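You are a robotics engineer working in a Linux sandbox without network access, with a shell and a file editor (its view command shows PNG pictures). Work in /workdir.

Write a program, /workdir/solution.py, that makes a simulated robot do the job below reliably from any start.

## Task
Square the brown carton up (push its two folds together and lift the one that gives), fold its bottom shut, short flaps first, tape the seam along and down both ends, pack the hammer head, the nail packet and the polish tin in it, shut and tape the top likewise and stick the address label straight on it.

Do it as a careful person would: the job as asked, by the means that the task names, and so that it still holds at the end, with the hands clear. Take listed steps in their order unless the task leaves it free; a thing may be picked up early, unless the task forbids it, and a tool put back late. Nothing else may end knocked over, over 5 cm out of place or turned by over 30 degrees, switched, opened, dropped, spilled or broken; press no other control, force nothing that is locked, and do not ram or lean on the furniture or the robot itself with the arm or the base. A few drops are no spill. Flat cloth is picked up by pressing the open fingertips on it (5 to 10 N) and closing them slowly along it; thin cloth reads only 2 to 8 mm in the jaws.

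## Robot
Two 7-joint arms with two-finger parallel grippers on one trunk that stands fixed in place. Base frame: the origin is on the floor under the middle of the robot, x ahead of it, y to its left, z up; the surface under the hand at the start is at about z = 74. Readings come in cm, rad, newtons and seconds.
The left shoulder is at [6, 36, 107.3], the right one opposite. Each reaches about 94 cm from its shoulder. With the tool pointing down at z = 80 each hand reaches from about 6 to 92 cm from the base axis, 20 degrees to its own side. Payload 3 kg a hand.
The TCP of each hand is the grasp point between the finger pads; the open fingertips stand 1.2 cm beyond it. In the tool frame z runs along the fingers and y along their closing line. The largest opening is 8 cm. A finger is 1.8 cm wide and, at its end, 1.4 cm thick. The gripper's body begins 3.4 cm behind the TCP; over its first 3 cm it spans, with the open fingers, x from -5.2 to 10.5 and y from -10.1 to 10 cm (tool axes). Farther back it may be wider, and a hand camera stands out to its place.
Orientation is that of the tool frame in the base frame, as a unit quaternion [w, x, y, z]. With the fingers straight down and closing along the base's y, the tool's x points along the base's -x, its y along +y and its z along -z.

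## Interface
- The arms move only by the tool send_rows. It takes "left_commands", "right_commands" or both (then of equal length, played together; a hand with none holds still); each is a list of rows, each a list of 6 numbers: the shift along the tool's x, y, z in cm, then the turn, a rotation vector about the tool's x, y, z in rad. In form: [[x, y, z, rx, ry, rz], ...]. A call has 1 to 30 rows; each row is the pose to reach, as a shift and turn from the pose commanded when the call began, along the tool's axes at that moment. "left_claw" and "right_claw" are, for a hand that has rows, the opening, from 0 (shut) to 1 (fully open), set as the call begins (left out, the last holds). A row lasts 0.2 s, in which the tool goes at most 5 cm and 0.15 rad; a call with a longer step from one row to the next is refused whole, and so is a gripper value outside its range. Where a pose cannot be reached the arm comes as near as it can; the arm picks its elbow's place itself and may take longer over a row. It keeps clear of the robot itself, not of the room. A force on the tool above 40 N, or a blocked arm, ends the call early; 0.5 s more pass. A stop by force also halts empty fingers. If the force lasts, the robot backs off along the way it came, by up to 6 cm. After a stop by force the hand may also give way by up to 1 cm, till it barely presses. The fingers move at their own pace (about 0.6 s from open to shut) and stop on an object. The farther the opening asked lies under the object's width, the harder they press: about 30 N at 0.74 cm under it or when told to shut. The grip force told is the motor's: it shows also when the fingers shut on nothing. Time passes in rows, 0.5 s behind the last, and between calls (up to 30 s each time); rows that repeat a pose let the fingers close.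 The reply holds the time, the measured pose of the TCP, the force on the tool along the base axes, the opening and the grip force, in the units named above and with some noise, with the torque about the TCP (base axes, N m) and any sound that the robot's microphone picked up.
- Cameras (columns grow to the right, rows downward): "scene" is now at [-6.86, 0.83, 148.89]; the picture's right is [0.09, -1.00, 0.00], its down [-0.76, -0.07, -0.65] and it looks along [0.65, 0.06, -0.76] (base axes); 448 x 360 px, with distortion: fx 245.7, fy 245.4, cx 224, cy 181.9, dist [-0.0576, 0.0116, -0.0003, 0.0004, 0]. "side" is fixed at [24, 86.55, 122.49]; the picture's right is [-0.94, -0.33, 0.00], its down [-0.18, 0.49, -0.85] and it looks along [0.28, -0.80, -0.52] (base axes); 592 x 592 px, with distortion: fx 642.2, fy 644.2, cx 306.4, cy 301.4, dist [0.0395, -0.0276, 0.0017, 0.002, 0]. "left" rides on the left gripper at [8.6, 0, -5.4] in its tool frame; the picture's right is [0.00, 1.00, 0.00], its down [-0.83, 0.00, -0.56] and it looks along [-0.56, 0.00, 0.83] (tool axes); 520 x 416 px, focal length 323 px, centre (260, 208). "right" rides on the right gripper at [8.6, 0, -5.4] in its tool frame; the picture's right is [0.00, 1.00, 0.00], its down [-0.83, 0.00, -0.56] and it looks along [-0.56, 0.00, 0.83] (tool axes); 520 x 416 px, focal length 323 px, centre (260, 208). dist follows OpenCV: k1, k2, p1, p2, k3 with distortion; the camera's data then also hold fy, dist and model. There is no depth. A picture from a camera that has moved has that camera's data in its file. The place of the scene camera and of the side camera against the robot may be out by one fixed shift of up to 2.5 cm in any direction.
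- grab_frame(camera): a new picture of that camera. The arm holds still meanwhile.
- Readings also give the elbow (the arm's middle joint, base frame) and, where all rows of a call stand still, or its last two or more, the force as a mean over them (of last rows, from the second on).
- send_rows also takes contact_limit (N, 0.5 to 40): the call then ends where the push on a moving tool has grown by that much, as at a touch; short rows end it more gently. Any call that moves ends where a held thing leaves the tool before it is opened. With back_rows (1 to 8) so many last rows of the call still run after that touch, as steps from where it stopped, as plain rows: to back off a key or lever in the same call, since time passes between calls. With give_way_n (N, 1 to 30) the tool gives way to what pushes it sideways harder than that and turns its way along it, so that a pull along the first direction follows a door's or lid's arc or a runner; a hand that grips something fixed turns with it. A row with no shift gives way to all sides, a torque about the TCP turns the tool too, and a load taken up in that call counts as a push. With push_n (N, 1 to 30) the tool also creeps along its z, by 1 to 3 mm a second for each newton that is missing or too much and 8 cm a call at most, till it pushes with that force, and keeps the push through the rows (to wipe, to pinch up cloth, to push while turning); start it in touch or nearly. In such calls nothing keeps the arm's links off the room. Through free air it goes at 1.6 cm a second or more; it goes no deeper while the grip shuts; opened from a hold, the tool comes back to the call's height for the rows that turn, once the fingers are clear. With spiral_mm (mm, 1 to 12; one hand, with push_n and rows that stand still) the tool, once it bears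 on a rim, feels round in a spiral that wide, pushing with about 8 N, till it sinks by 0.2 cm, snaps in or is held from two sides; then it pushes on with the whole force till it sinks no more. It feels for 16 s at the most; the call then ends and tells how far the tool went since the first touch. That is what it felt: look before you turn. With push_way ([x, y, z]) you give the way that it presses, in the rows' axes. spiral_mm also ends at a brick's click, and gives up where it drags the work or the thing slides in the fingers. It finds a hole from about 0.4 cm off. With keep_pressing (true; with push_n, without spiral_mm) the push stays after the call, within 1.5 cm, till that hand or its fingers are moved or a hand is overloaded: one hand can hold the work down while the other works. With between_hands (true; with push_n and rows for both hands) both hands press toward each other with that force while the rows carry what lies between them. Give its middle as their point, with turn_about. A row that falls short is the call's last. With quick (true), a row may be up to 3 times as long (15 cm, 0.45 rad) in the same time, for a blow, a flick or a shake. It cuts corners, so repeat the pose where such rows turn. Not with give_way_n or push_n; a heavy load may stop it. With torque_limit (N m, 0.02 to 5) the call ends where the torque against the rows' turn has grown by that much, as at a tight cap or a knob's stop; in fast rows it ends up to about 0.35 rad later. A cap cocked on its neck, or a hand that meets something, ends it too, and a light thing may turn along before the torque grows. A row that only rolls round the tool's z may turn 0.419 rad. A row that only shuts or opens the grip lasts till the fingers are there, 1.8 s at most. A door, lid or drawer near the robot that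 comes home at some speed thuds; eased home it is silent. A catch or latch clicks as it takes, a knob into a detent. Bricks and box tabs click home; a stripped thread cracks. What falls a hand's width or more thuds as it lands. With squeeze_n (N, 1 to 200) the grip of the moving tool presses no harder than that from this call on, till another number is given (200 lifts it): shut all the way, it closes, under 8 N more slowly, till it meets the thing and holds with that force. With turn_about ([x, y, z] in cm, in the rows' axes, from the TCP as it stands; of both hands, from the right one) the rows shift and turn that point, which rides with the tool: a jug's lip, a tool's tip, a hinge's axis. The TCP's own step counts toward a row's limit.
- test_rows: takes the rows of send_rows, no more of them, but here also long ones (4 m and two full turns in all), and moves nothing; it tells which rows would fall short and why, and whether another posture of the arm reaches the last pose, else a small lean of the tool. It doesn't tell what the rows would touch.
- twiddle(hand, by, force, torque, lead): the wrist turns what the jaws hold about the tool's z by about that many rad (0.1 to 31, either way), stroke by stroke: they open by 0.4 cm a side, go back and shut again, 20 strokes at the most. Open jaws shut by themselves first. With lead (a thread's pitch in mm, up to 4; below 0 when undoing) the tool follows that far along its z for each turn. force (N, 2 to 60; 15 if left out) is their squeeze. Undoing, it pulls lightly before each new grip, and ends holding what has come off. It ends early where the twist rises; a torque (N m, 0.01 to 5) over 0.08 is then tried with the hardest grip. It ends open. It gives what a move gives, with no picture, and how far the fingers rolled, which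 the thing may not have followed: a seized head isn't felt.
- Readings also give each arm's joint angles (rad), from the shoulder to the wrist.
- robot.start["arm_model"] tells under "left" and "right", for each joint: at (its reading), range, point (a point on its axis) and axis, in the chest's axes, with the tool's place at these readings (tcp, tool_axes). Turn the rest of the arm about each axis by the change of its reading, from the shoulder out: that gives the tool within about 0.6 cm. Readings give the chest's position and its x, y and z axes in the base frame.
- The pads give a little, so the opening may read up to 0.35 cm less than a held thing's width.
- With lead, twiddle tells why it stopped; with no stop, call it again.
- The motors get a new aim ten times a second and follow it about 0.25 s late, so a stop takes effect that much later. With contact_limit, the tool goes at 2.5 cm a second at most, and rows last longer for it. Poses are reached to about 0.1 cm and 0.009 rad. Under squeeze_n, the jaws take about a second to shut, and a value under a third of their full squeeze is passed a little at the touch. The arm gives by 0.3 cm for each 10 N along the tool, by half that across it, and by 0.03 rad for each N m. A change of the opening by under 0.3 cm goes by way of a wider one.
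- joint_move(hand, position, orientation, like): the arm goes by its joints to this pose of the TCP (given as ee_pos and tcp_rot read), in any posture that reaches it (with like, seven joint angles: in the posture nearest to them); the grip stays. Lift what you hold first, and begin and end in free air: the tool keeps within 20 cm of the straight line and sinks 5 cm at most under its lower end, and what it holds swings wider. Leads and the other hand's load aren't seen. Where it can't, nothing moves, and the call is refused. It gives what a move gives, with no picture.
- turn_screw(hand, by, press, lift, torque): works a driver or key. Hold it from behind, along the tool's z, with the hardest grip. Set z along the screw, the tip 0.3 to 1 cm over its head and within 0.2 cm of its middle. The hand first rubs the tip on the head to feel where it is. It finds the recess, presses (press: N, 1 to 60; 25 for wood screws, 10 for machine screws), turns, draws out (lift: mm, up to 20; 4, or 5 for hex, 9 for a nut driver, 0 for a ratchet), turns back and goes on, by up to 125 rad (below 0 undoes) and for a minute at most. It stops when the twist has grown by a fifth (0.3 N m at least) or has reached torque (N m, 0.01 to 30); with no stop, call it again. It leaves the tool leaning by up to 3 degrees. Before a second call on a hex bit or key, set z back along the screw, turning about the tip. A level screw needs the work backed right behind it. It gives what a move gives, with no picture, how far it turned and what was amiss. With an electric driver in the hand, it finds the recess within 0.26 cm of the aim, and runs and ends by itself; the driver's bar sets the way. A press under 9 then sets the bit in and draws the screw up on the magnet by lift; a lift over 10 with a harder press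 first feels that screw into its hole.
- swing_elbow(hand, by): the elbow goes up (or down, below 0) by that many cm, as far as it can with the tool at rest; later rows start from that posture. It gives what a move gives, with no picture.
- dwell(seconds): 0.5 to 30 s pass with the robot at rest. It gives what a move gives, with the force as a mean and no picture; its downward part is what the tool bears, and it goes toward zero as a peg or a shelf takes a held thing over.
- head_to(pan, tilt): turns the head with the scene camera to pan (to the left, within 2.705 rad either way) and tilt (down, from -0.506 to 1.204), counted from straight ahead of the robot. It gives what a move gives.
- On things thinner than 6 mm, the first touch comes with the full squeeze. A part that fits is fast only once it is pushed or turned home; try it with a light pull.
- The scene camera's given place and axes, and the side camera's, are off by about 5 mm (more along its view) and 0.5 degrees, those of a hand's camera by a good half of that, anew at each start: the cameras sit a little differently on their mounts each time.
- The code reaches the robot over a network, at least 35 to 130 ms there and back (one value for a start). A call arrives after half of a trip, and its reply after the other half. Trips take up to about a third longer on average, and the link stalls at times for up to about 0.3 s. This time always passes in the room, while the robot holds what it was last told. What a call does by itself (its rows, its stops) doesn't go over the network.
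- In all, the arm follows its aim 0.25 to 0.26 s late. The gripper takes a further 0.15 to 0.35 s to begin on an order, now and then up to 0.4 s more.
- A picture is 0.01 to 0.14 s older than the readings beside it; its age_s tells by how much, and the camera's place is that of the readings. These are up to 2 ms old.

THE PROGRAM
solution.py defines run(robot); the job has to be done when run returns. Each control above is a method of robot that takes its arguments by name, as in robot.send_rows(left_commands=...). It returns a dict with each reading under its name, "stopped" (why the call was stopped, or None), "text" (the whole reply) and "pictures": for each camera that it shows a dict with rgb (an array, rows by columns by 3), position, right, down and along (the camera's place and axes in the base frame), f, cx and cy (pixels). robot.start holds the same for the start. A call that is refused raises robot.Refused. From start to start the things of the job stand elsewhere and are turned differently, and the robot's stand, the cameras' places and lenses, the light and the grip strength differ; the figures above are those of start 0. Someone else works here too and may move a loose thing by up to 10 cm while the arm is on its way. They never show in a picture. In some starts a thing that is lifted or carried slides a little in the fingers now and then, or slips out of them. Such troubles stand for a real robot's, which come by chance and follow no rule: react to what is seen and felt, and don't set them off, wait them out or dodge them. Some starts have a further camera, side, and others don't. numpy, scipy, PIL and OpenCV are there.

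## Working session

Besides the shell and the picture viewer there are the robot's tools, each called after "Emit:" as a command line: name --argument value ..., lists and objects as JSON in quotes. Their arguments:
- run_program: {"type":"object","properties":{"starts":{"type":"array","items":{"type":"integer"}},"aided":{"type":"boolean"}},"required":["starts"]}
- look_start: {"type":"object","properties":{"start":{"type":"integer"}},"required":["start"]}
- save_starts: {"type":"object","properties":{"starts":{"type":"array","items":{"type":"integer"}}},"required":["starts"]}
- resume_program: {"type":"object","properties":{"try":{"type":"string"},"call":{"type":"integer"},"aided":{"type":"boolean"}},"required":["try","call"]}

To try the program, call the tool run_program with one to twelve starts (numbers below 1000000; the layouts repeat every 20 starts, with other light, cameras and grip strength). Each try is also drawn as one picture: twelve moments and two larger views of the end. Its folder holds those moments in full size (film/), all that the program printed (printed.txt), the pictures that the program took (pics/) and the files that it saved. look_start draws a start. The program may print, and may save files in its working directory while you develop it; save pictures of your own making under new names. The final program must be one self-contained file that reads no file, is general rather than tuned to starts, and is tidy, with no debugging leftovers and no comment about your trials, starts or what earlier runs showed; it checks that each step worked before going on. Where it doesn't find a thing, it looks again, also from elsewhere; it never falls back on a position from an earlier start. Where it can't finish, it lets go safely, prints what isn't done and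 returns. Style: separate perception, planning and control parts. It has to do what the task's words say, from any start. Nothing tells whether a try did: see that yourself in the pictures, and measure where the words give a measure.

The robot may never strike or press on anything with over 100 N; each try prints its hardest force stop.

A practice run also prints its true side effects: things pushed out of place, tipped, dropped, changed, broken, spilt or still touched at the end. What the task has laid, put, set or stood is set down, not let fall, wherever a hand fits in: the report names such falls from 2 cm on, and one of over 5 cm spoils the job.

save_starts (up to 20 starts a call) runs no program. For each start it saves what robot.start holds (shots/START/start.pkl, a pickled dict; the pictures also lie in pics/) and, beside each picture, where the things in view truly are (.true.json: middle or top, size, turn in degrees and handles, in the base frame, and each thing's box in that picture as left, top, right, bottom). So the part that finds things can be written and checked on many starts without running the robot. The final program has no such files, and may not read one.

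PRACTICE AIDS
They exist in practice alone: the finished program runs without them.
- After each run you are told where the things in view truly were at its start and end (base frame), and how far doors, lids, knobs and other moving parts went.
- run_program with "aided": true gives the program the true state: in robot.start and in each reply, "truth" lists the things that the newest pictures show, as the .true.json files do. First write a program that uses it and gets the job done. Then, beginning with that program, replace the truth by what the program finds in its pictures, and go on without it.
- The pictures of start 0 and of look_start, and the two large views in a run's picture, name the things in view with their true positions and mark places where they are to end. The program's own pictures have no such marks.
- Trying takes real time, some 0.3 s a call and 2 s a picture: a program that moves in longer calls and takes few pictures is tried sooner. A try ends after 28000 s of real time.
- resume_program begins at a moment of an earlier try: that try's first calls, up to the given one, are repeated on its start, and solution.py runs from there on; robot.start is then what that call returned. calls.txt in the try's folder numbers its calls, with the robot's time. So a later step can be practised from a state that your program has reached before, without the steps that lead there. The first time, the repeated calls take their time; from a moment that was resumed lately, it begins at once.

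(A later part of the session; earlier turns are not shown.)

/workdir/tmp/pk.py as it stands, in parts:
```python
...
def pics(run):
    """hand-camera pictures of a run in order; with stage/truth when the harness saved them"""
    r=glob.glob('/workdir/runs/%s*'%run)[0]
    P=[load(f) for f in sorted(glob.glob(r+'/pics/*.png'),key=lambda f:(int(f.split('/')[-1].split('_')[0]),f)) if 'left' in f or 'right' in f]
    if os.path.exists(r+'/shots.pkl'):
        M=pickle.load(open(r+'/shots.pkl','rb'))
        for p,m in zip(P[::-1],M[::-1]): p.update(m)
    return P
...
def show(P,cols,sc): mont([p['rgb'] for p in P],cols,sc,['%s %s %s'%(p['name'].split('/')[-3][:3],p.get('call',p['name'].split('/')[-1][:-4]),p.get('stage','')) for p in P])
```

View /workdir/runs/097_start312/film.png

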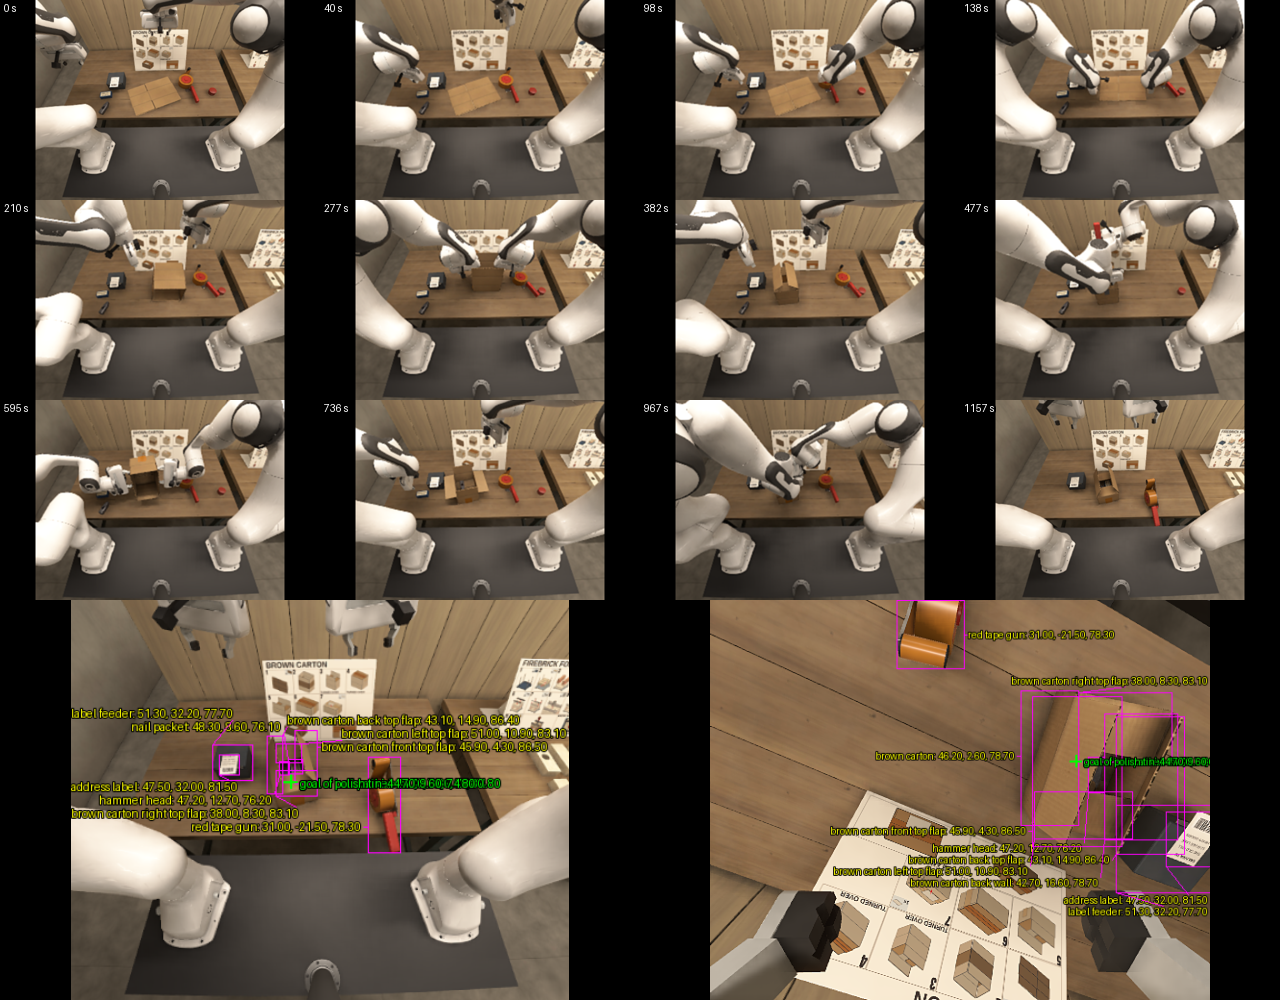

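```bash
cd /workdir && cat tmp/lib.py; sed -n 1,158p src/c_perception.py | sed -n 80,160p; awk '{print}' runs/097_start312/calls.txt | sed -n 335,375p | tr '\n' ';'; python - <<'E'
import sys; sys.path.insert(0,'tmp')
from pk import *
P=pics('097_start312'); print(len(P)); print([p['name'].split('/')[-1][:-4] for p in P[-86:-62]])
show(P[-83:-64],5,0.5)
E
```

```text
import sys,time,pickle,glob,os; sys.path.insert(0,'/workdir/tmp')
from pk import *
from truth import truth
exec(''.join(open(f).read() for f in sorted(glob.glob('/workdir/src/[a-f]_*.py'))))
np.set_printoptions(precision=2,suppress=True,linewidth=200)
def prep(P,n=8):
    V=[View.of(p['cam'],p) for p in P]; C=Cameras(V[:n],74.0); return [C.develop(v) for v in V]
def draw(v,parts,im=None,col=(0,255,0)):
    im=v.rgb.copy() if im is None else im
    c,_=cv2.findContours(silhouette(v,parts),cv2.RETR_LIST,cv2.CHAIN_APPROX_NONE); cv2.drawContours(im,c,-1,col,1); return im
def fs(f): return 'None' if f is None else '(%.1f,%.1f,%.1f)'%(*f.origin[:2],f.yaw)
_d=open('/workdir/src/dev.py').read(); exec(_d[_d.index('THINGS ='):_d.index('def fs')]); exec(_d[_d.index('def unpack_state'):_d.index('class DevHands')])
class _J: pass
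def state_of(p):
    j=_J(); unpack_state(j,p['state']); return j
def views_of(run,*calls):
    P=[p for p in pics(run) if p.get('call') in calls]; j=state_of(P[0]); return j,[j.cameras.develop(View.of(p['cam'],p)) for p in P],P
    return {'left': mounts[:6], 'right': mounts[6:]}


def log_colours(rgb):
    red, green, blue = np.log(cv2.GaussianBlur(rgb.astype(np.float32), (0, 0), 1.0) + 6).transpose(2, 0, 1)
    return np.dstack([red - green, green - blue, (red + green + blue) / 3])


def table_colour(views, table):
    """Log colour of the bare table: of the brown that one camera's views show there, the part that is less yellow than card."""
    ahead = np.dstack([*np.meshgrid(np.arange(45.0, 65), np.arange(-50.0, 60)), np.full((110, 20), table)])
    colours = np.vstack([view.sample(log_colours(view.rgb), ahead)[view.sample(finger_free(view.rgb.shape), ahead) > 0.99]
                         for view in views])
    brown = colours[np.abs(colours[:, 0] - np.median(colours[:, 0])) < 0.07]
    return np.median(brown[np.abs(brown[:, 1] - np.percentile(brown[:, 1], 20)) < 0.04], axis=0)


class Cameras:
    """Knows how the hand cameras sit on their mounts and how the table looks to each."""

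    def __init__(self, views, table):
        self.mounts = calibrate_mounts(views, table)
        self.table_colour = {hand: table_colour([view for view in views if view.hand == hand], table) for hand in SIDE}

    def develop(self, view):
        return replace(view.remounted(self.mounts[view.hand]), valid=finger_free(view.rgb.shape),
                       tint=log_colours(view.rgb) - self.table_colour[view.hand])


def ramp(values, against, certain):
    """Evidence that goes from -1 at one value to 1 at the other."""
    return np.clip(2 * (values - against) / (certain - against) - 1, -1, 1)


def evidence(view, colour):
    """How much each pixel speaks for a colour, from -1 to 1."""
    redness, yellowness, lightness = view.tint.transpose(2, 0, 1)
    warmth = redness + yellowness
    grey = ramp(warmth, -0.06, -0.25)
    if colour == 'blue':
        values = np.minimum(grey, cv2.dilate(ramp(warmth, -0.56, -0.72), np.ones((61, 61))))
    elif colour == 'white':
        values = cv2.morphologyEx(np.minimum(grey, ramp(lightness, 0.0, 0.5)), cv2.MORPH_CLOSE, np.ones((9, 9)))
    else:
        values = {'grey': grey, 'wood': np.minimum(-grey, ramp(lightness, -1.2, -0.8)),
                  'red': ramp(redness - yellowness, 0.15, 0.45), 'card': ramp(yellowness, 0.015, 0.08),
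                  'any': ramp(np.hypot(redness, yellowness), 0.06, 0.18)}[colour]
    return cv2.GaussianBlur(values.astype(np.float32), (0, 0), 1.2)


def fill_parts(shape, outlines):
    """Mask of the convex hulls of some sets of pixels."""
    mask = np.zeros(shape, np.uint8)
    for pixels in outlines:
        cv2.fillConvexPoly(mask, cv2.convexHull(np.rint(16 * np.clip(pixels, -2000, 2500)).astype(np.int32)), 1, shift=4)
    return mask


def silhouette(view, parts):
    return fill_parts(view.rgb.shape[:2], [view.project(part) for part in parts])


CELL = 0.5
PLAN = np.dstack(np.meshgrid(np.arange(10, 115, CELL), np.arange(-70, 85, CELL)))


def within(frame, reach):
    """The plan's cells near a frame."""
    return np.linalg.norm(PLAN - frame.origin[:2], axis=2) < reach


def on_table(table):
    """The plan's cells well inside the table's outline."""
    return cv2.erode(fill_parts(PLAN.shape[:2], [(table[:, 0] - PLAN[0, 0]) / CELL]), np.ones((9, 9))) > 0


def over_table(view, table, height):
    """The view without the pixels that look past the table's outline, taken at a height."""
    corners = prism(table[:, 0], (height,)) - view.position
335 944.8 s send_rows;336 955.4 s dwell;337 959.0 s send_rows;338 963.4 s send_rows;339 967.0 s send_rows;340 968.6 s send_rows;341 970.1 s send_rows;342 972.7 s send_rows;343 973.6 s joint_move;344 973.7 s grab_frame;345 978.4 s send_rows;346 978.5 s grab_frame;347 980.9 s send_rows;348 983.5 s send_rows;349 985.5 s send_rows;350 988.8 s send_rows;351 991.1 s send_rows;352 995.6 s send_rows;353 995.7 s grab_frame;354 995.9 s grab_frame;355 1003.2 s send_rows;356 1003.3 s grab_frame;357 1003.5 s grab_frame;358 1005.3 s send_rows;359 1005.6 s grab_frame;360 1005.7 s grab_frame;361 1008.8 s send_rows;362 1008.9 s grab_frame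;363 1009.0 s grab_frame;364 1012.0 s send_rows;365 1012.1 s grab_frame;366 1012.2 s grab_frame;367 1015.8 s send_rows;368 1015.9 s grab_frame;369 1016.0 s grab_frame;370 1018.5 s send_rows;371 1018.6 s grab_frame;372 1018.7 s grab_frame;373 1021.8 s send_rows;374 1021.9 s grab_frame;375 1022.0 s grab_frame;162
['340_left', '341_right', '353_left', '354_right', '388_right', '390_right', '397_left', '398_right', '400_left', '401_right', '403_left', '404_right', '406_left', '407_right', '409_left', '410_right', '412_left', '413_right', '416_left', '417_right', '419_left', '420_right', '423_left', '424_right']
```

View /workdir/tmp/m.png

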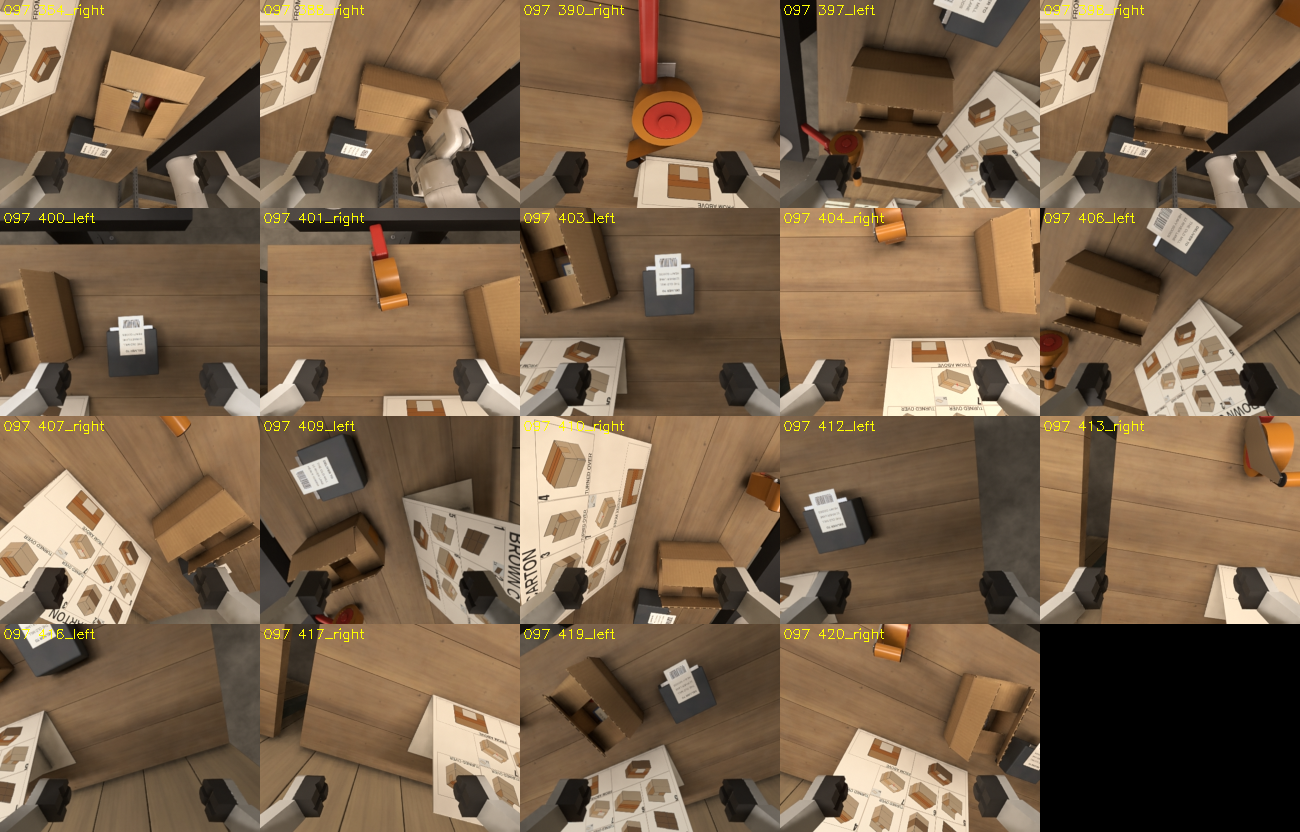

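```bash
cd /workdir && sed -n '/^def cloud/,/^class Work/p' src/d_planning.py; sed -n '/^def grasp_width/,$p' src/d_planning.py; grep -n "PLAN\b\|^CELL\|PEDESTALS =" src/*.py | head
```

```text
def cloud(parts, spacing=1.4):
    """Points that fill the upright boxes around some parts."""
    return np.vstack([box(*[np.linspace(low, high, 2 + int((high - low) / spacing))
                            for low, high in zip(part.min(axis=0), part.max(axis=0))])
                      for part in parts])


def hand_points(pose, opening):
    return pose[0] + cloud(hand_boxes(opening)) @ pose[1].T


def thinned(points):
    return np.unique(np.round(points / 0.7), axis=0) * 0.7


class Obstacles:
    """Tells how far points keep from some parts."""

    def __init__(self, parts):
        self.faces = [np.unique(ConvexHull(part).equations.round(4), axis=0) for part in parts]

    def distances(self, points):
        nearest = np.full(points.shape[:-1], np.inf)
        for faces in self.faces:
            nearest = np.minimum(nearest, (points @ faces[:, :3].T + faces[:, 3]).max(axis=-1))
        return nearest

    def clearance(self, points):
        return self.distances(points).min()


def ease(arm, frames, way, obstacles):
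    """For each frame, how easy a way given in it is for an arm's joints and its wrist: 1 is ample, below 0 it is impossible."""
    room, wrists = arm.rehearse(frames, way)
    gap = np.minimum(obstacles.distances(wrists), wrists[..., 2] - TABLE_HEIGHT).min(axis=0) - Arm.WRIST_RADIUS
    return np.minimum(room / 0.25, gap / AMPLE_ROOM)


def inside_table(table, point):
    return cv2.pointPolygonTest(table, tuple(map(float, point[:2])), True)


class Work:
def grasp_width(thing):
    return thing.size[1] if thing in ITEMS else GUN_HANDLE


def grasp_opening(thing):
    return min(grasp_width(thing) + 2.4, FULL_OPENING)


def overlooking(thing, pose, height):
    """The pose from which a hand sees a thing before it goes down to a pose."""
    return pose[0] + height * EZ, pose[1] if thing in ITEMS else upright(tilt_and_yaw(pose[1])[1])


def plan_grasps(thing, places, obstacles, arms, spare=0.0):
    """For each place of a thing, the hand and its pose (base frame) for lifting it there with room to spare (cm), or None."""
    turns, pose = range(0, 360, 30 if thing is TIN else 180), (vec(0, 0, thing.size[2] - 0.4), upright())
    if thing not in ITEMS:
        turns, pose, arms = (0,), GUN_GRIP if thing is GUN else FLIPPED_GRIP, {'right': arms['right']}
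    frames, points = [place.moved(turn=turn) for place in places for turn in turns], hand_points(pose, grasp_opening(thing))
    room = np.array([obstacles.clearance(frame.to_base(points)) for frame in frames])
    options = [[] for _ in places]
    for hand, arm in arms.items():
        reach = ease(arm, frames, [shifted(pose, 16 * EZ), pose], obstacles)
        for k in np.flatnonzero((room > 0.5 + spare) & (reach > 0.35 + 0.3 * spare)):
            merit = min(room[k], 1.5) + 0.5 * min(reach[k], 2) + 0.01 * SIDE[hand] * frames[k].origin[1]
            options[k // len(turns)].append((merit, hand, frames[k].pose(pose)))
    return [max(found, key=lambda option: option[0])[1:] if found else None for found in options]


def fingertips_down(axes):
    """The pose in which the lowest part of the nearly shut fingertips is at the origin."""
    corners = box((-TIP_HALF, TIP_HALF), (-FINGER - DRAG_OPENING / 2, FINGER + DRAG_OPENING / 2), (TIP_REACH,)) @ axes.T
    return -corners[corners[:, 2] < corners[:, 2].min() + 0.01].mean(axis=0), axes


def top_points(thing, place, obstacles):
    """Points on a thing's top, first those near its middle that leave room for the fingertips."""
    points = box((0, -0.33, 0.33), (0, -0.25, 0.25), (1,)) * thing.size if thing in ITEMS else thing.size[None] * EZ
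    room = np.minimum(obstacles.distances(place.to_base(points)), 2.8)
    return points[np.argsort(0.1 * np.abs(points).sum(axis=1) - room)]


class Dragging:
    """Finds ways of moving a thing with the fingertips at points of its frame: the hand, its pose (base frame), the shift."""

    def __init__(self, thing, place, obstacles, arms, *points):
        self.thing, self.place, self.obstacles, self.arms, self.holds = thing, place, obstacles, arms, []
        for point in points:
            if len(self.holds) < 12:
                self.holds += [hold[1:] for hold in sorted(self._holds_at(point), key=lambda hold: hold[0])]

    def to_where(self, table, good):
        """A short way to a place that good(places) accepts, well away from the table's edges if that can be, or None."""
        def inside(shift):
            return inside_table(table, self.place.origin + shift)

        body = self.place.to_base(cloud(self.thing.bulk))
        needed = min(self.obstacles.clearance(body), 1.0) - 0.05
        shifts = [distance * vec(cos(heading), sin(heading), 0)
                  for distance in (*range(3, 27, 2), 29, 33) for heading in range(0, 360, 15)]
        shifts = [shift for shift in shifts if inside(shift) > 5 and self._room(body, shift) > needed]
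        shifts.sort(key=lambda shift: round(np.linalg.norm(shift) - 4 * min(inside(shift), 12)))
        places = [Frame(self.place.origin + shift, self.place.yaw) for shift in shifts]
        return self.by(itertools.compress(shifts, good(places))) if places else None

    def by(self, shifts):
        """The way for the first of some shifts that a hand can make, or None."""
        for shift, (hand, pose, room) in itertools.product(shifts, self.holds):
            if (self._room(hand_points(pose, DRAG_OPENING), shift) > room - 0.05
                    and ease(self.arms[hand], [BASE], [pose, shifted(pose, shift)], self.obstacles)[0] > 0.35):
                return hand, pose, shift
        return None

    def _holds_at(self, point):
        """The ways of putting the fingertips at a point, each as its awkwardness, the hand, its pose and its room."""
        frames = [self.place.moved(point, turn) for turn in range(0, 360, 30)]
        itself = Obstacles(self.place.place(self.thing.bulk))
        for hand, tilt in itertools.product(self.arms, DRAG_TILTS):
            pose = fingertips_down(rot(tilt, 1.0) @ upright())
            for frame, easy in zip(frames, ease(self.arms[hand], frames, [shifted(pose, 14 * EZ), pose], self.obstacles)):
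                points = hand_points(frame.pose(pose), DRAG_OPENING)
                needed = np.interp(np.linalg.norm(points - frame.origin, axis=1), (3, 6), (-0.3, 1.0))
                room = min(self.obstacles.clearance(points), points[:, 2].min() - TABLE_HEIGHT, 0.75)
                if easy > 0.35 and room > 0.35 and np.all(itself.distances(points) > needed):
                    facing = (self.thing is GUN) * 2 * cos(frame.yaw - self.place.yaw)
                    yield np.linalg.norm(tilt) / 30 - min(easy, 2) - 10 * room + facing, hand, frame.pose(pose), room

    def _room(self, points, shift):
        shares = np.linspace(0, 1, 2 + int(np.linalg.norm(shift) / 2))
        return min(self.obstacles.clearance(points + share * shift) for share in shares)


def plan_freeing(posture, place, obstacles, table, arms):
    """A drag that takes a dropped gun to where a hand can lift it or else out into the open. None if there is no such drag."""
    def room(frame):
        return min(obstacles.clearance(frame.to_base(body)), inside_table(table, frame.origin) - 5)

    body, dragging = cloud(posture.bulk, 2.5), Dragging(posture, place, obstacles, arms, posture.size[2] * EZ)
    wishes = [lambda places: plan_grasps(posture, places, obstacles, arms, 0.9)] if posture in FLAT_POSTURES else []
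    wishes += [lambda places, wanted=wanted: [room(frame) > wanted for frame in places]
               for wanted in (8, 5, 2) if room(place) < wanted - 1.5]
    return next(filter(None, (dragging.to_where(table, wish) for wish in wishes)), None)


def plan_toppling(posture, place, obstacles, table, arms):
    """A rising push against the tape that tips the gun off its edge, onto its plate if there is room on that side. Or None."""
    def push(side):
        lying = place.to_base(cloud(posture.bulk) @ rot(EX, 90 * side) + vec(0, 2.5 * side, 3))
        if inside_table(table, place.to_base(11 * side * EY)) < 0 or obstacles.clearance(lying) < 1:
            return None
        beside = vec(0, -5.5 * side, posture.size[2] - 3)
        return Dragging(posture, place, obstacles, arms, beside).by([place.axes @ (0, 8.5 * side, 3.6)])

    to_plate = np.sign(posture.others[0][:, 1].mean())
    return push(to_plate) or push(-to_plate)


def plan_turning(posture, place, obstacles, table, arms):
    """A push against the handle or the nose that turns a gun which lies flat, if possible toward an easier grasp. Or None."""
    def push(side, end):
        turned, tangent = place.moved(turn=40 * side), side * np.cross(EZ, unit(end))
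        if inside_table(table, turned.origin) < 4 or obstacles.clearance(turned.to_base(cloud(posture.bulk))) < 0:
            return None
        return Dragging(posture, place, obstacles, arms, end - 5 * tangent + EZ).by([place.axes @ (14 * tangent - 3 * unit(end))])

    ends = [part.mean(axis=0) * (1, 1, 0) + x * EX for part, x in ((posture.parts[0], -4), (posture.others[-1], 1.5))]
    easier = -np.sign(wrist_turn('right', place.pose(FLIPPED_GRIP)))
    return next(filter(None, (push(side, end) for side in (easier, -easier) for end in ends)), None)


def laying_way():
    """In the frame where the gun is to lie: the hand that it hangs from sets its nose on the table and lays it on its plate."""
    return [(vec(14.7 - 4 * cos(pitch), GUN_GRIP[0][1], 0) + rot(EY, pitch) @ vec(-23.5, 0, 3.1) + 4.5 * sin(pitch) * EZ,
             lean(EX, np.interp(pitch, (0, 50), (20, 50)), True)) for pitch in range(80, -1, -8)]


def plan_laying(near, obstacles, table, arms):
    """A frame near another, where the right hand can lay the hanging gun down and take it up again, or None."""
    way, body = laying_way(), cloud(GUN.bulk, 2.5)
    space = thinned(np.vstack([1.2 * body, *[hand_points(pose, 4) for pose in way[::5]]]))
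    frames = [near.moved((x, y, 0), turn) for x, y, turn in box(range(-16, 17, 4), range(-16, 17, 4), range(-180, 180, 30))]
    frames = [frame for frame in frames
              if inside_table(table, frame.origin) > 9 and inside_table(table, frame.to_base(ROLLER)) > 6
              and obstacles.clearance(frame.to_base(space)) > 1.5]
    if frames:
        graspable = np.array([grasp is not None for grasp in plan_grasps(GUN, frames, obstacles, arms, 0.9)])
        reachable = ease(arms['right'], frames, [shifted(way[0], 18 * EZ), *way], obstacles) > 0.8
        frames = list(itertools.compress(frames, graspable & reachable))
    return min(frames, key=lambda frame: frame.gap(near) + 0.1 * abs(frame.yaw - near.yaw), default=None)
src/b_models.py:24:PEDESTALS = [cylinder(*shoulder[:2], 14, (TABLE_HEIGHT, shoulder[2] + 15)) for shoulder in SHOULDER.values()]
src/c_perception.py:142:CELL = 0.5
src/c_perception.py:143:PLAN = np.dstack(np.meshgrid(np.arange(10, 115, CELL), np.arange(-70, 85, CELL)))
src/c_perception.py:148:    return np.linalg.norm(PLAN - frame.origin[:2], axis=2) < reach
src/c_perception.py:153:    return cv2.erode(fill_parts(PLAN.shape[:2], [(table[:, 0] - PLAN[0, 0]) / CELL]), np.ones((9, 9))) > 0
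src/c_perception.py:188:        return self.at(np.dstack([PLAN, np.full(PLAN.shape[:2], height)])).astype(np.float32)
src/c_perception.py:199:            yield vec(*PLAN[np.unravel_index(response.argmax(), response.shape)], yaw), response.max()
src/c_perception.py:294:    return cv2.convexHull(PLAN[without_overhangs > 0].astype(np.float32))
```

```bash
cd /workdir && python - <<'E'
import sys; sys.path.insert(0,'tmp')
from pk import *
P=pics('097_start315'); print(len(P)); print([(i,p['name'].split('/')[-1][:-4]) for i,p in enumerate(P) if i>60])
P=pics('097_start313'); print(len(P)); print([(i,p['name'].split('/')[-1][:-4]) for i,p in enumerate(P)])
E
cat src/dev.py
```

```text
161
[(61, '285_right'), (62, '287_left'), (63, '299_left'), (64, '301_left'), (65, '302_right'), (66, '304_right'), (67, '317_left'), (68, '319_left'), (69, '320_right'), (70, '331_left'), (71, '332_right'), (72, '364_right'), (73, '366_right'), (74, '374_left'), (75, '375_right'), (76, '377_left'), (77, '378_right'), (78, '380_left'), (79, '381_right'), (80, '383_left'), (81, '384_right'), (82, '386_left'), (83, '387_right'), (84, '389_left'), (85, '390_right'), (86, '392_left'), (87, '393_right'), (88, '395_left'), (89, '396_right'), (90, '406_right'), (91, '408_left'), (92, '409_right'), (93, '411_left'), (94, '412_right'), (95, '414_left'), (96, '415_right'), (97, '417_left'), (98, '418_right'), (99, '420_left'), (100, '421_right'), (101, '423_left'), (102, '424_right'), (103, '426_left'), (104, '427_right'), (105, '437_right'), (106, '439_left'), (107, '440_right'), (108, '442_left'), (109, '443_right'), (110, '445_left'), (111, '446_right'), (112, '448_left'), (113, '449_right'), (114, '451_left'), (115, '452_right'), (116, '454_left'), (117, '455_right'), (118, '457_left'), (119, '458_right'),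 (120, '474_left'), (121, '475_right'), (122, '477_left'), (123, '478_right'), (124, '480_left'), (125, '481_right'), (126, '483_left'), (127, '484_right'), (128, '486_left'), (129, '487_right'), (130, '489_left'), (131, '490_right'), (132, '492_left'), (133, '493_right'), (134, '495_left'), (135, '496_right'), (136, '510_left'), (137, '511_right'), (138, '513_left'), (139, '514_right'), (140, '516_left'), (141, '517_right'), (142, '519_left'), (143, '520_right'), (144, '522_left'), (145, '523_right'), (146, '525_left'), (147, '526_right'), (148, '528_left'), (149, '529_right'), (150, '543_right'), (151, '545_right'), (152, '588_right'), (153, '591_left'), (154, '592_right'), (155, '594_left'), (156, '595_right'), (157, '597_left'), (158, '606_left'), (159, '625_left'), (160, '626_right')]
90
[(0, '000_left'), (1, '000_right'), (2, '002_left'), (3, '003_right'), (4, '005_left'), (5, '006_right'), (6, '009_left'), (7, '010_right'), (8, '012_left'), (9, '013_right'), (10, '016_left'), (11, '026_left'), (12, '029_right'), (13, '039_right'), (14, '042_left'), (15, '043_right'), (16, '051_left'), (17, '052_right'), (18, '055_left'), (19, '056_right'), (20, '081_left'), (21, '082_right'), (22, '094_left'), (23, '095_right'), (24, '109_left'), (25, '110_right'), (26, '113_left'), (27, '122_left'), (28, '124_left'), (29, '135_left'), (30, '137_left'), (31, '138_right'), (32, '147_left'), (33, '148_right'), (34, '163_right'), (35, '166_right'), (36, '212_right'), (37, '215_left'), (38, '216_right'), (39, '218_left'), (40, '219_right'), (41, '222_left'), (42, '223_right'), (43, '238_left'), (44, '239_right'), (45, '247_left'), (46, '248_right'), (47, '250_left'), (48, '262_left'), (49, '265_left'), (50, '266_right'), (51, '268_left'), (52, '280_left'), (53, '283_left'), (54, '284_right'),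 (55, '287_left'), (56, '298_left'), (57, '302_left'), (58, '303_right'), (59, '316_left'), (60, '317_right'), (61, '350_right'), (62, '353_right'), (63, '386_left'), (64, '387_right'), (65, '389_left'), (66, '390_right'), (67, '392_left'), (68, '393_right'), (69, '396_left'), (70, '397_right'), (71, '399_left'), (72, '400_right'), (73, '402_left'), (74, '403_right'), (75, '405_left'), (76, '406_right'), (77, '408_left'), (78, '409_right'), (79, '423_right'), (80, '425_right'), (81, '467_right'), (82, '471_left'), (83, '472_right'), (84, '474_left'), (85, '475_right'), (86, '477_left'), (87, '487_left'), (88, '506_left'), (89, '507_right')]


# ---------------- dev harness (not part of the final file) ----------------
import pickle, base64, time, traceback, zlib
np.set_printoptions(precision=1, suppress=True, linewidth=200)
RANGE = np.array([[-2.9, -1.76, -2.9, 0.07, -2.9, -0.6, -3.6], [2.9, 1.76, 2.9, 3.07, 2.9, 3.1, 2.1]])
THINGS = {t.name: t for t in (HAMMER, PACKET, TIN, GUN, FEEDER, LABEL, LEAFLET, FLAT)}
def fs(f): return 'None' if f is None else '(%.1f,%.1f,%.1f)' % (*f.origin[:2], f.yaw)
class Tap:
    def __init__(s, robot, calls=0):
        s.r = robot; s.start = dict(robot.start); s.start.setdefault('pictures', {}); s.start.setdefault('arm_model', ARM_MODEL); s.Refused = robot.Refused; s.calls = calls; s.stage = '-'; s.f = open('log.txt', 'w')
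        s.truth = {}; s.shots = []; s.now = {}; s.job = None
    def log(s, *a): print(*a, file=s.f, flush=True)
    def __getattr__(s, name):
        fn = getattr(s.r, name)
        def call(**k):
            s.calls += 1
            try: rep = fn(**k)
            except Exception as e: s.log(s.calls, s.stage, name, 'REFUSED', e); raise
            if name == 'grab_frame':
                T = rep.get('truth') or []; T = T['things'] if isinstance(T, dict) else T
                s.now = {t['name']: t for t in T}; s.truth.update(s.now)
                s.shots.append(dict(call=s.calls, stage=s.stage, truth=s.now, state=pack_state(s.job))); pickle.dump(s.shots, open('shots.pkl', 'wb'))
                s.log(s.calls, s.stage, 'picture', k['camera']); return rep
            if 'left_ee_pos' not in rep: return rep
            notes = [l[:150] for l in rep['text'].split('\n') if not l.startswith(('time_s', 'left_', 'right_', 'chest', 'head pan', 'stops so far')) and 'joints allow' not in l]
            o = ''; K = s.job.carton.frame if s.job.carton else Frame(vec(0, 0, 74))
            for h in SIDE:
                if name == 'send_rows' and h + '_commands' not in k and np.linalg.norm(rep[h + '_ft_force']) < 2.5: continue
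                q = np.array(rep[h + '_joint angles']); m = np.minimum(q - RANGE[0], RANGE[1] - q)
                o += ' %s%s F%s T%.2f w%.2f%s' % (h[0].upper(), K.to_local(rep[h + '_ee_pos']), K.axes.T @ rep[h + '_ft_force'], np.linalg.norm(rep[h + '_ft_torque']), rep[h + '_grip_width'], ' LIM%s' % q if m.min() < 0.12 else ' q%s e%s' % (q, np.array(rep[h + '_elbow'])) if JOINTS and h == 'right' else '')
            s.log(s.calls, s.stage, name[:4], ''.join(x[0] for x in ('push_n', 'contact_limit') if x in k), o.replace('[ ', '[').replace('  ', ' '), rep['stopped'] or '', notes or '')
            return rep
        return call
    def angles(s):
        return ' '.join(sorted('%s=%.0f' % (''.join(w[0] for w in n.split()[2:]), t['now']) for n, t in s.truth.items() if 'now' in t))
    def true_carton(s):
        T = s.now
        for p, q in (('brown carton', 'brown carton back wall'), ('brown carton left wall', 'brown carton right wall')):
            if p in T and q in T:
                a, b = vec(*T[p]['centre']), vec(*T[q]['centre']); return '(%.1f,%.1f,%.1f)' % (*((a + b) / 2)[:2], wrap(bearing(a - b) + (90 if p == 'brown carton' else 0) + 45, 180) - 45)
def pack_state(j):
    f = lambda F: F and (F.origin.tolist(), float(F.yaw))
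    if j.cameras is None: return None
    return dict(mounts={h: m.tolist() for h, m in j.cameras.mounts.items()}, colour={h: m.tolist() for h, m in j.cameras.table_colour.items()}, table=None if j.table is None else j.table.tolist(), site=f(j.site),
                places={t.name: f(F) for t, F in j.places.items() if t not in FALLEN}, rests={t.name: f(F) for t, F in j.rests.items()}, carton=j.carton and (f(j.carton.frame), [float(b) for b in j.carton.bends], j.carton.stance and j.carton.stance.middle))
def unpack_state(j, S):
    f = lambda F: F and Frame(vec(*F[0]), F[1])
    j.cameras = Cameras.__new__(Cameras); j.cameras.mounts = {h: vec(*m) for h, m in S['mounts'].items()}; j.cameras.table_colour = {h: np.float32(m) for h, m in S['colour'].items()}
    j.table = S['table'] and np.float32(S['table']); j.site = f(S['site']); j.places = {THINGS[n]: f(F) for n, F in S['places'].items()}; j.rests = {THINGS[n]: f(F) for n, F in S.get('rests', {}).items()}
    c = S['carton']; j.carton = c and Carton(f(c[0]), tuple(c[1]), {None: None, BOTTOM_UP.middle: BOTTOM_UP, UPRIGHT.middle: UPRIGHT}[c[2]])
class DevHands(Hands):
    def move(s, *a, **k):
        s.ROWS_PER_CALL = FILM[1] if s.robot.stage in FILM[0] and 'limits' not in k else 30
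        return super().move(*a, **k)
    def _rows(s, hand, poses):
        if s.ROWS_PER_CALL < 30 and s.robot.calls != getattr(s, 'filmed', 0): s.robot.grab_frame(camera=FILM[2]); s.filmed = s.robot.calls
        return super()._rows(hand, poses)
    def _paths(s, ways, *a):
        paths = super()._paths(ways, *a); n = len(next(iter(paths.values()))); worst = 99; room = 99
        fixed = Obstacles([p for t, F in s.job.places.items() if t in (LEAFLET, FEEDER) for p in F.place(t.bulk)])
        for k in sorted(set(range(0, n, 3)) | {n - 1}):
            P = {h: paths[h][k] if h in paths else s.aim[h] for h in SIDE}
            if np.linalg.norm(P['left'][0] - P['right'][0]) < 40:
                worst = min(worst, Obstacles([P['left'][0] + b @ P['left'][1].T for b in hand_boxes(s.width('left'))]).clearance(hand_points(P['right'], s.width('right'))))
            for h in paths: room = min(room, fixed.clearance(hand_points(P[h], s.width(h))))
        if worst < 3 or room < 1.5: s.robot.log('      near: hands %.1f fixed %.1f' % (worst, room))
        return paths
class DevJob(Job):
    def find(s, thing, views, reach=None):
        r = super().find(thing, views, reach); T = [t for n, t in s.tap.truth.items() if n.endswith(thing.name)]
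        s.tap.log('   found', thing.name, fs(r), [(t['centre'], t['yaw'], t.get('tilt')) for t in T] if thing is not FLAT else ''); return r
    def persist(s, name, step):
        def logged(f):
            def g():
                try: return f()
                except Trouble as trouble:
                    s.tap.log('   TROUBLE', str(trouble)[:200], [f.name for f in traceback.extract_tb(trouble.__traceback__)][1:]); print('call', s.tap.calls, end=' '); s.troubles += 1
                    if s.troubles >= TRIES: print(name, str(trouble)[:200]); raise StopIteration
                    raise
            return g
        s.recover = logged(lambda: Job.recover(s)); return super().persist(name, logged(step))
    troubles = 0
    def look_for_gun(s):
        r = None
        try: r = super().look_for_gun(); return r
        finally:
            T = s.tap.truth.get('red tape gun', {}); s.tap.log('   GUN', r and ((GUN, *FALLEN).index(r), fs(s.places[r])), 'true', T.get('centre'), T.get('yaw'), T.get('tilt'))
    drops = 0
    def tape_far_end(s):
        if s.drops < DROPS:
            s.drops += 1; H = s.hands; rng = np.random.default_rng(int(1e4 * abs(H.pose('left')[0][0])))
            G = [H.aim['right']] + [s.carton.frame.pose(Seat().pose(*k)) for k in taping_keys(s.carton.stance)[:3]]; u = np.interp(rng.uniform(), (0, 0.65, 1), (0.3, 1, 2.9)); k = int(u); s.tap.log('   DROP at', round(u, 2)); H.go('right', *G[1:k + 1], between(G[k], G[k + 1], u - k), hold=0); s.held = None; H.grip('right', 8); H.grip('right', 0); s.troubles -= 1
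            raise Trouble('DROPPED')
        return super().tape_far_end()
    lost = ()
    def bring(s, item):
        if s.lost.count(item) >= IDROPS: return super().bring(item)
        H, frame = s.hands, s.carton.frame; hand = s.pick_up(item, 13); s.make_way(hand, (frame.origin,)); s.lost += (item,); x, y, yaw = PACKING[item]
        aside = frame.to_local(H.aim[hand][0])[1]; height = CARRY_HEIGHT if abs(aside) > 15 else CARRY_HEIGHT + 7
        way = travel_way(hand, H.aim[hand], frame.pose((vec(x, np.sign(aside) * 16, height), upright(yaw))), TABLE_HEIGHT + height)
        path = H._paths({hand: way + [frame.pose((vec(x, y, height), upright(yaw)))]}, 4.5, 0.14, 2)[hand]
        rng = np.random.default_rng(int(1e4 * abs(H.pose('left')[0][0]))); k = min(int(rng.integers(1, 12)), len(path) - 4, 28)
        try: H.go(hand, *path[:k], hold=0); H.go(hand, *path[k:k + 4], hold=0, opening=8)
        finally: s.held = None; s.tap.log('   DROP', item.name, k, 'of', len(path), frame.to_local(path[min(k + 2, len(path) - 1)][0]))
        s.troubles -= 1; raise Trouble('DROPPED')
    def look_at_carton(s, *a):
        try: return super().look_at_carton(*a)
        finally: s.tap.log('   carton', s.carton and fs(s.carton.frame), s.carton and np.round(s.carton.bends), 'true', s.tap.true_carton(), s.tap.angles())
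_taped = taped_share
def taped_share(*a):
    r = _taped(*a); print('%.2f' % r, end=' '); return r
def run(robot):
    tap = Tap(robot, RESUME['call'] if RESUME else 0); job = tap.job = DevJob(tap); job.tap = tap; states = {}; job.hands = DevHands(tap); job.hands.job = job
    if RESUME: unpack_state(job, RESUME['state'])
    steps = job.steps(); steps.insert(1, ('-', lambda: None))
    for k, (name, step) in enumerate(steps):
        if k < (RESUME['step'] if RESUME else 0) or k > LAST: continue
        tap.stage = 's%d' % k; tap.log('==', k, name, 'site', fs(job.site)); states[k] = dict(step=k, call=tap.calls, state=pack_state(job)); pickle.dump(states, open('states.pkl', 'wb'))
        try: job.persist(name, step)
        except (StopIteration, Trouble): return
    states[k + 1] = dict(step=k + 1, call=tap.calls, state=pack_state(job)); pickle.dump(states, open('states.pkl', 'wb')); print('done', tap.calls)
```

```bash
cd /workdir && python - <<'E'
import sys; sys.path.insert(0,'tmp')
from pk import *
P=pics('097_start315'); Q=pics('097_start313')
show([P[i] for i in (73,77,90,92,105,107,121,137,151)]+[Q[i] for i in (61,62,63,64,66,79)],5,0.5)
E
awk 'NR>=306 && NR<=345' runs/097_start313/calls.txt | tr '\n' ';'; echo;  awk 'NR>=322 && NR<=500' runs/097_start315/calls.txt | grep -v grab| sed 's/ s send_rows//' | tr '\n' ';'
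```

```text
306 864.5 s grab_frame;307 869.2 s send_rows;308 869.3 s grab_frame;309 871.7 s send_rows;310 874.3 s send_rows;311 876.2 s send_rows;312 880.4 s send_rows;313 881.8 s swing_elbow;314 883.4 s send_rows;315 890.0 s send_rows;316 891.4 s send_rows;317 893.5 s send_rows;318 895.3 s send_rows;319 897.5 s send_rows;320 899.6 s send_rows;321 901.8 s send_rows;322 905.4 s send_rows;323 907.2 s send_rows;324 909.0 s send_rows;325 911.0 s send_rows;326 913.2 s send_rows;327 918.8 s send_rows;328 920.3 s send_rows;329 926.7 s send_rows;330 932.7 s send_rows;331 933.5 s send_rows;332 935.2 s send_rows;333 940.5 s send_rows;334 942.4 s send_rows;335 944.1 s send_rows;336 945.9 s send_rows;337 947.4 s send_rows;338 954.5 s send_rows;339 957.0 s joint_move;340 957.1 s grab_frame;341 957.1 s grab_frame;342 964.3 s send_rows;343 964.4 s grab_frame;344 964.4 s grab_frame;345 966.2 s send_rows;
322 899.6;324 901.2;325 903.8;326 905.7;327 908.4;328 910.8;329 915.4;332 922.3;335 924.2;338 927.3;341 930.3;344 934.0;347 936.5;350 939.6;353 951.0;354 953.0;355 955.0;356 956.7;357 958.3;358 959.6;359 961.3;360 963.4;362 966.5;365 968.4;368 971.5;371 974.6;374 978.2;377 980.7;380 983.8;383 996.4;384 998.4;385 1000.3;386 1002.1;387 1003.6;388 1007.4;389 1009.0;390 1011.3;392 1014.9;395 1016.8;398 1019.9;401 1023.0;404 1026.7;407 1029.1;410 1032.2;413 1041.2;414 1042.5;415 1045.1;416 1047.0;417 1051.8;418 1058.2;419 1065.0;420 1067.1;421 1073.7;422 1075.0;423 1077.6;424 1079.2;425 1080.8;426 1084.4;429 1091.8;432 1093.7;435 1096.8;438 1099.8;441 1103.5;444 1106.0;447 1109.1;450 1117.7;451 1119.3;452 1121.9;453 1123.8;454 1128.6;455 1135.0;456 1141.7;457 1144.5;458 1148.0;459 1149.9;460 1151.5;461 1155.8;464 1157.7;467 1160.8;470 1163.9;473 1167.6;476 1170.0;479 1173.1;482 1179.6;483 1181.4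;484 1186.2;485 1187.5;486 1198.1 s dwell;487 1199.6;488 1203.2;489 1206.7;490 1210.3;491 1211.9;492 1213.4;493 1215.9;495 1219.5;497 1221.1;498 1223.6;499 1225.6;500 1229.6;
```

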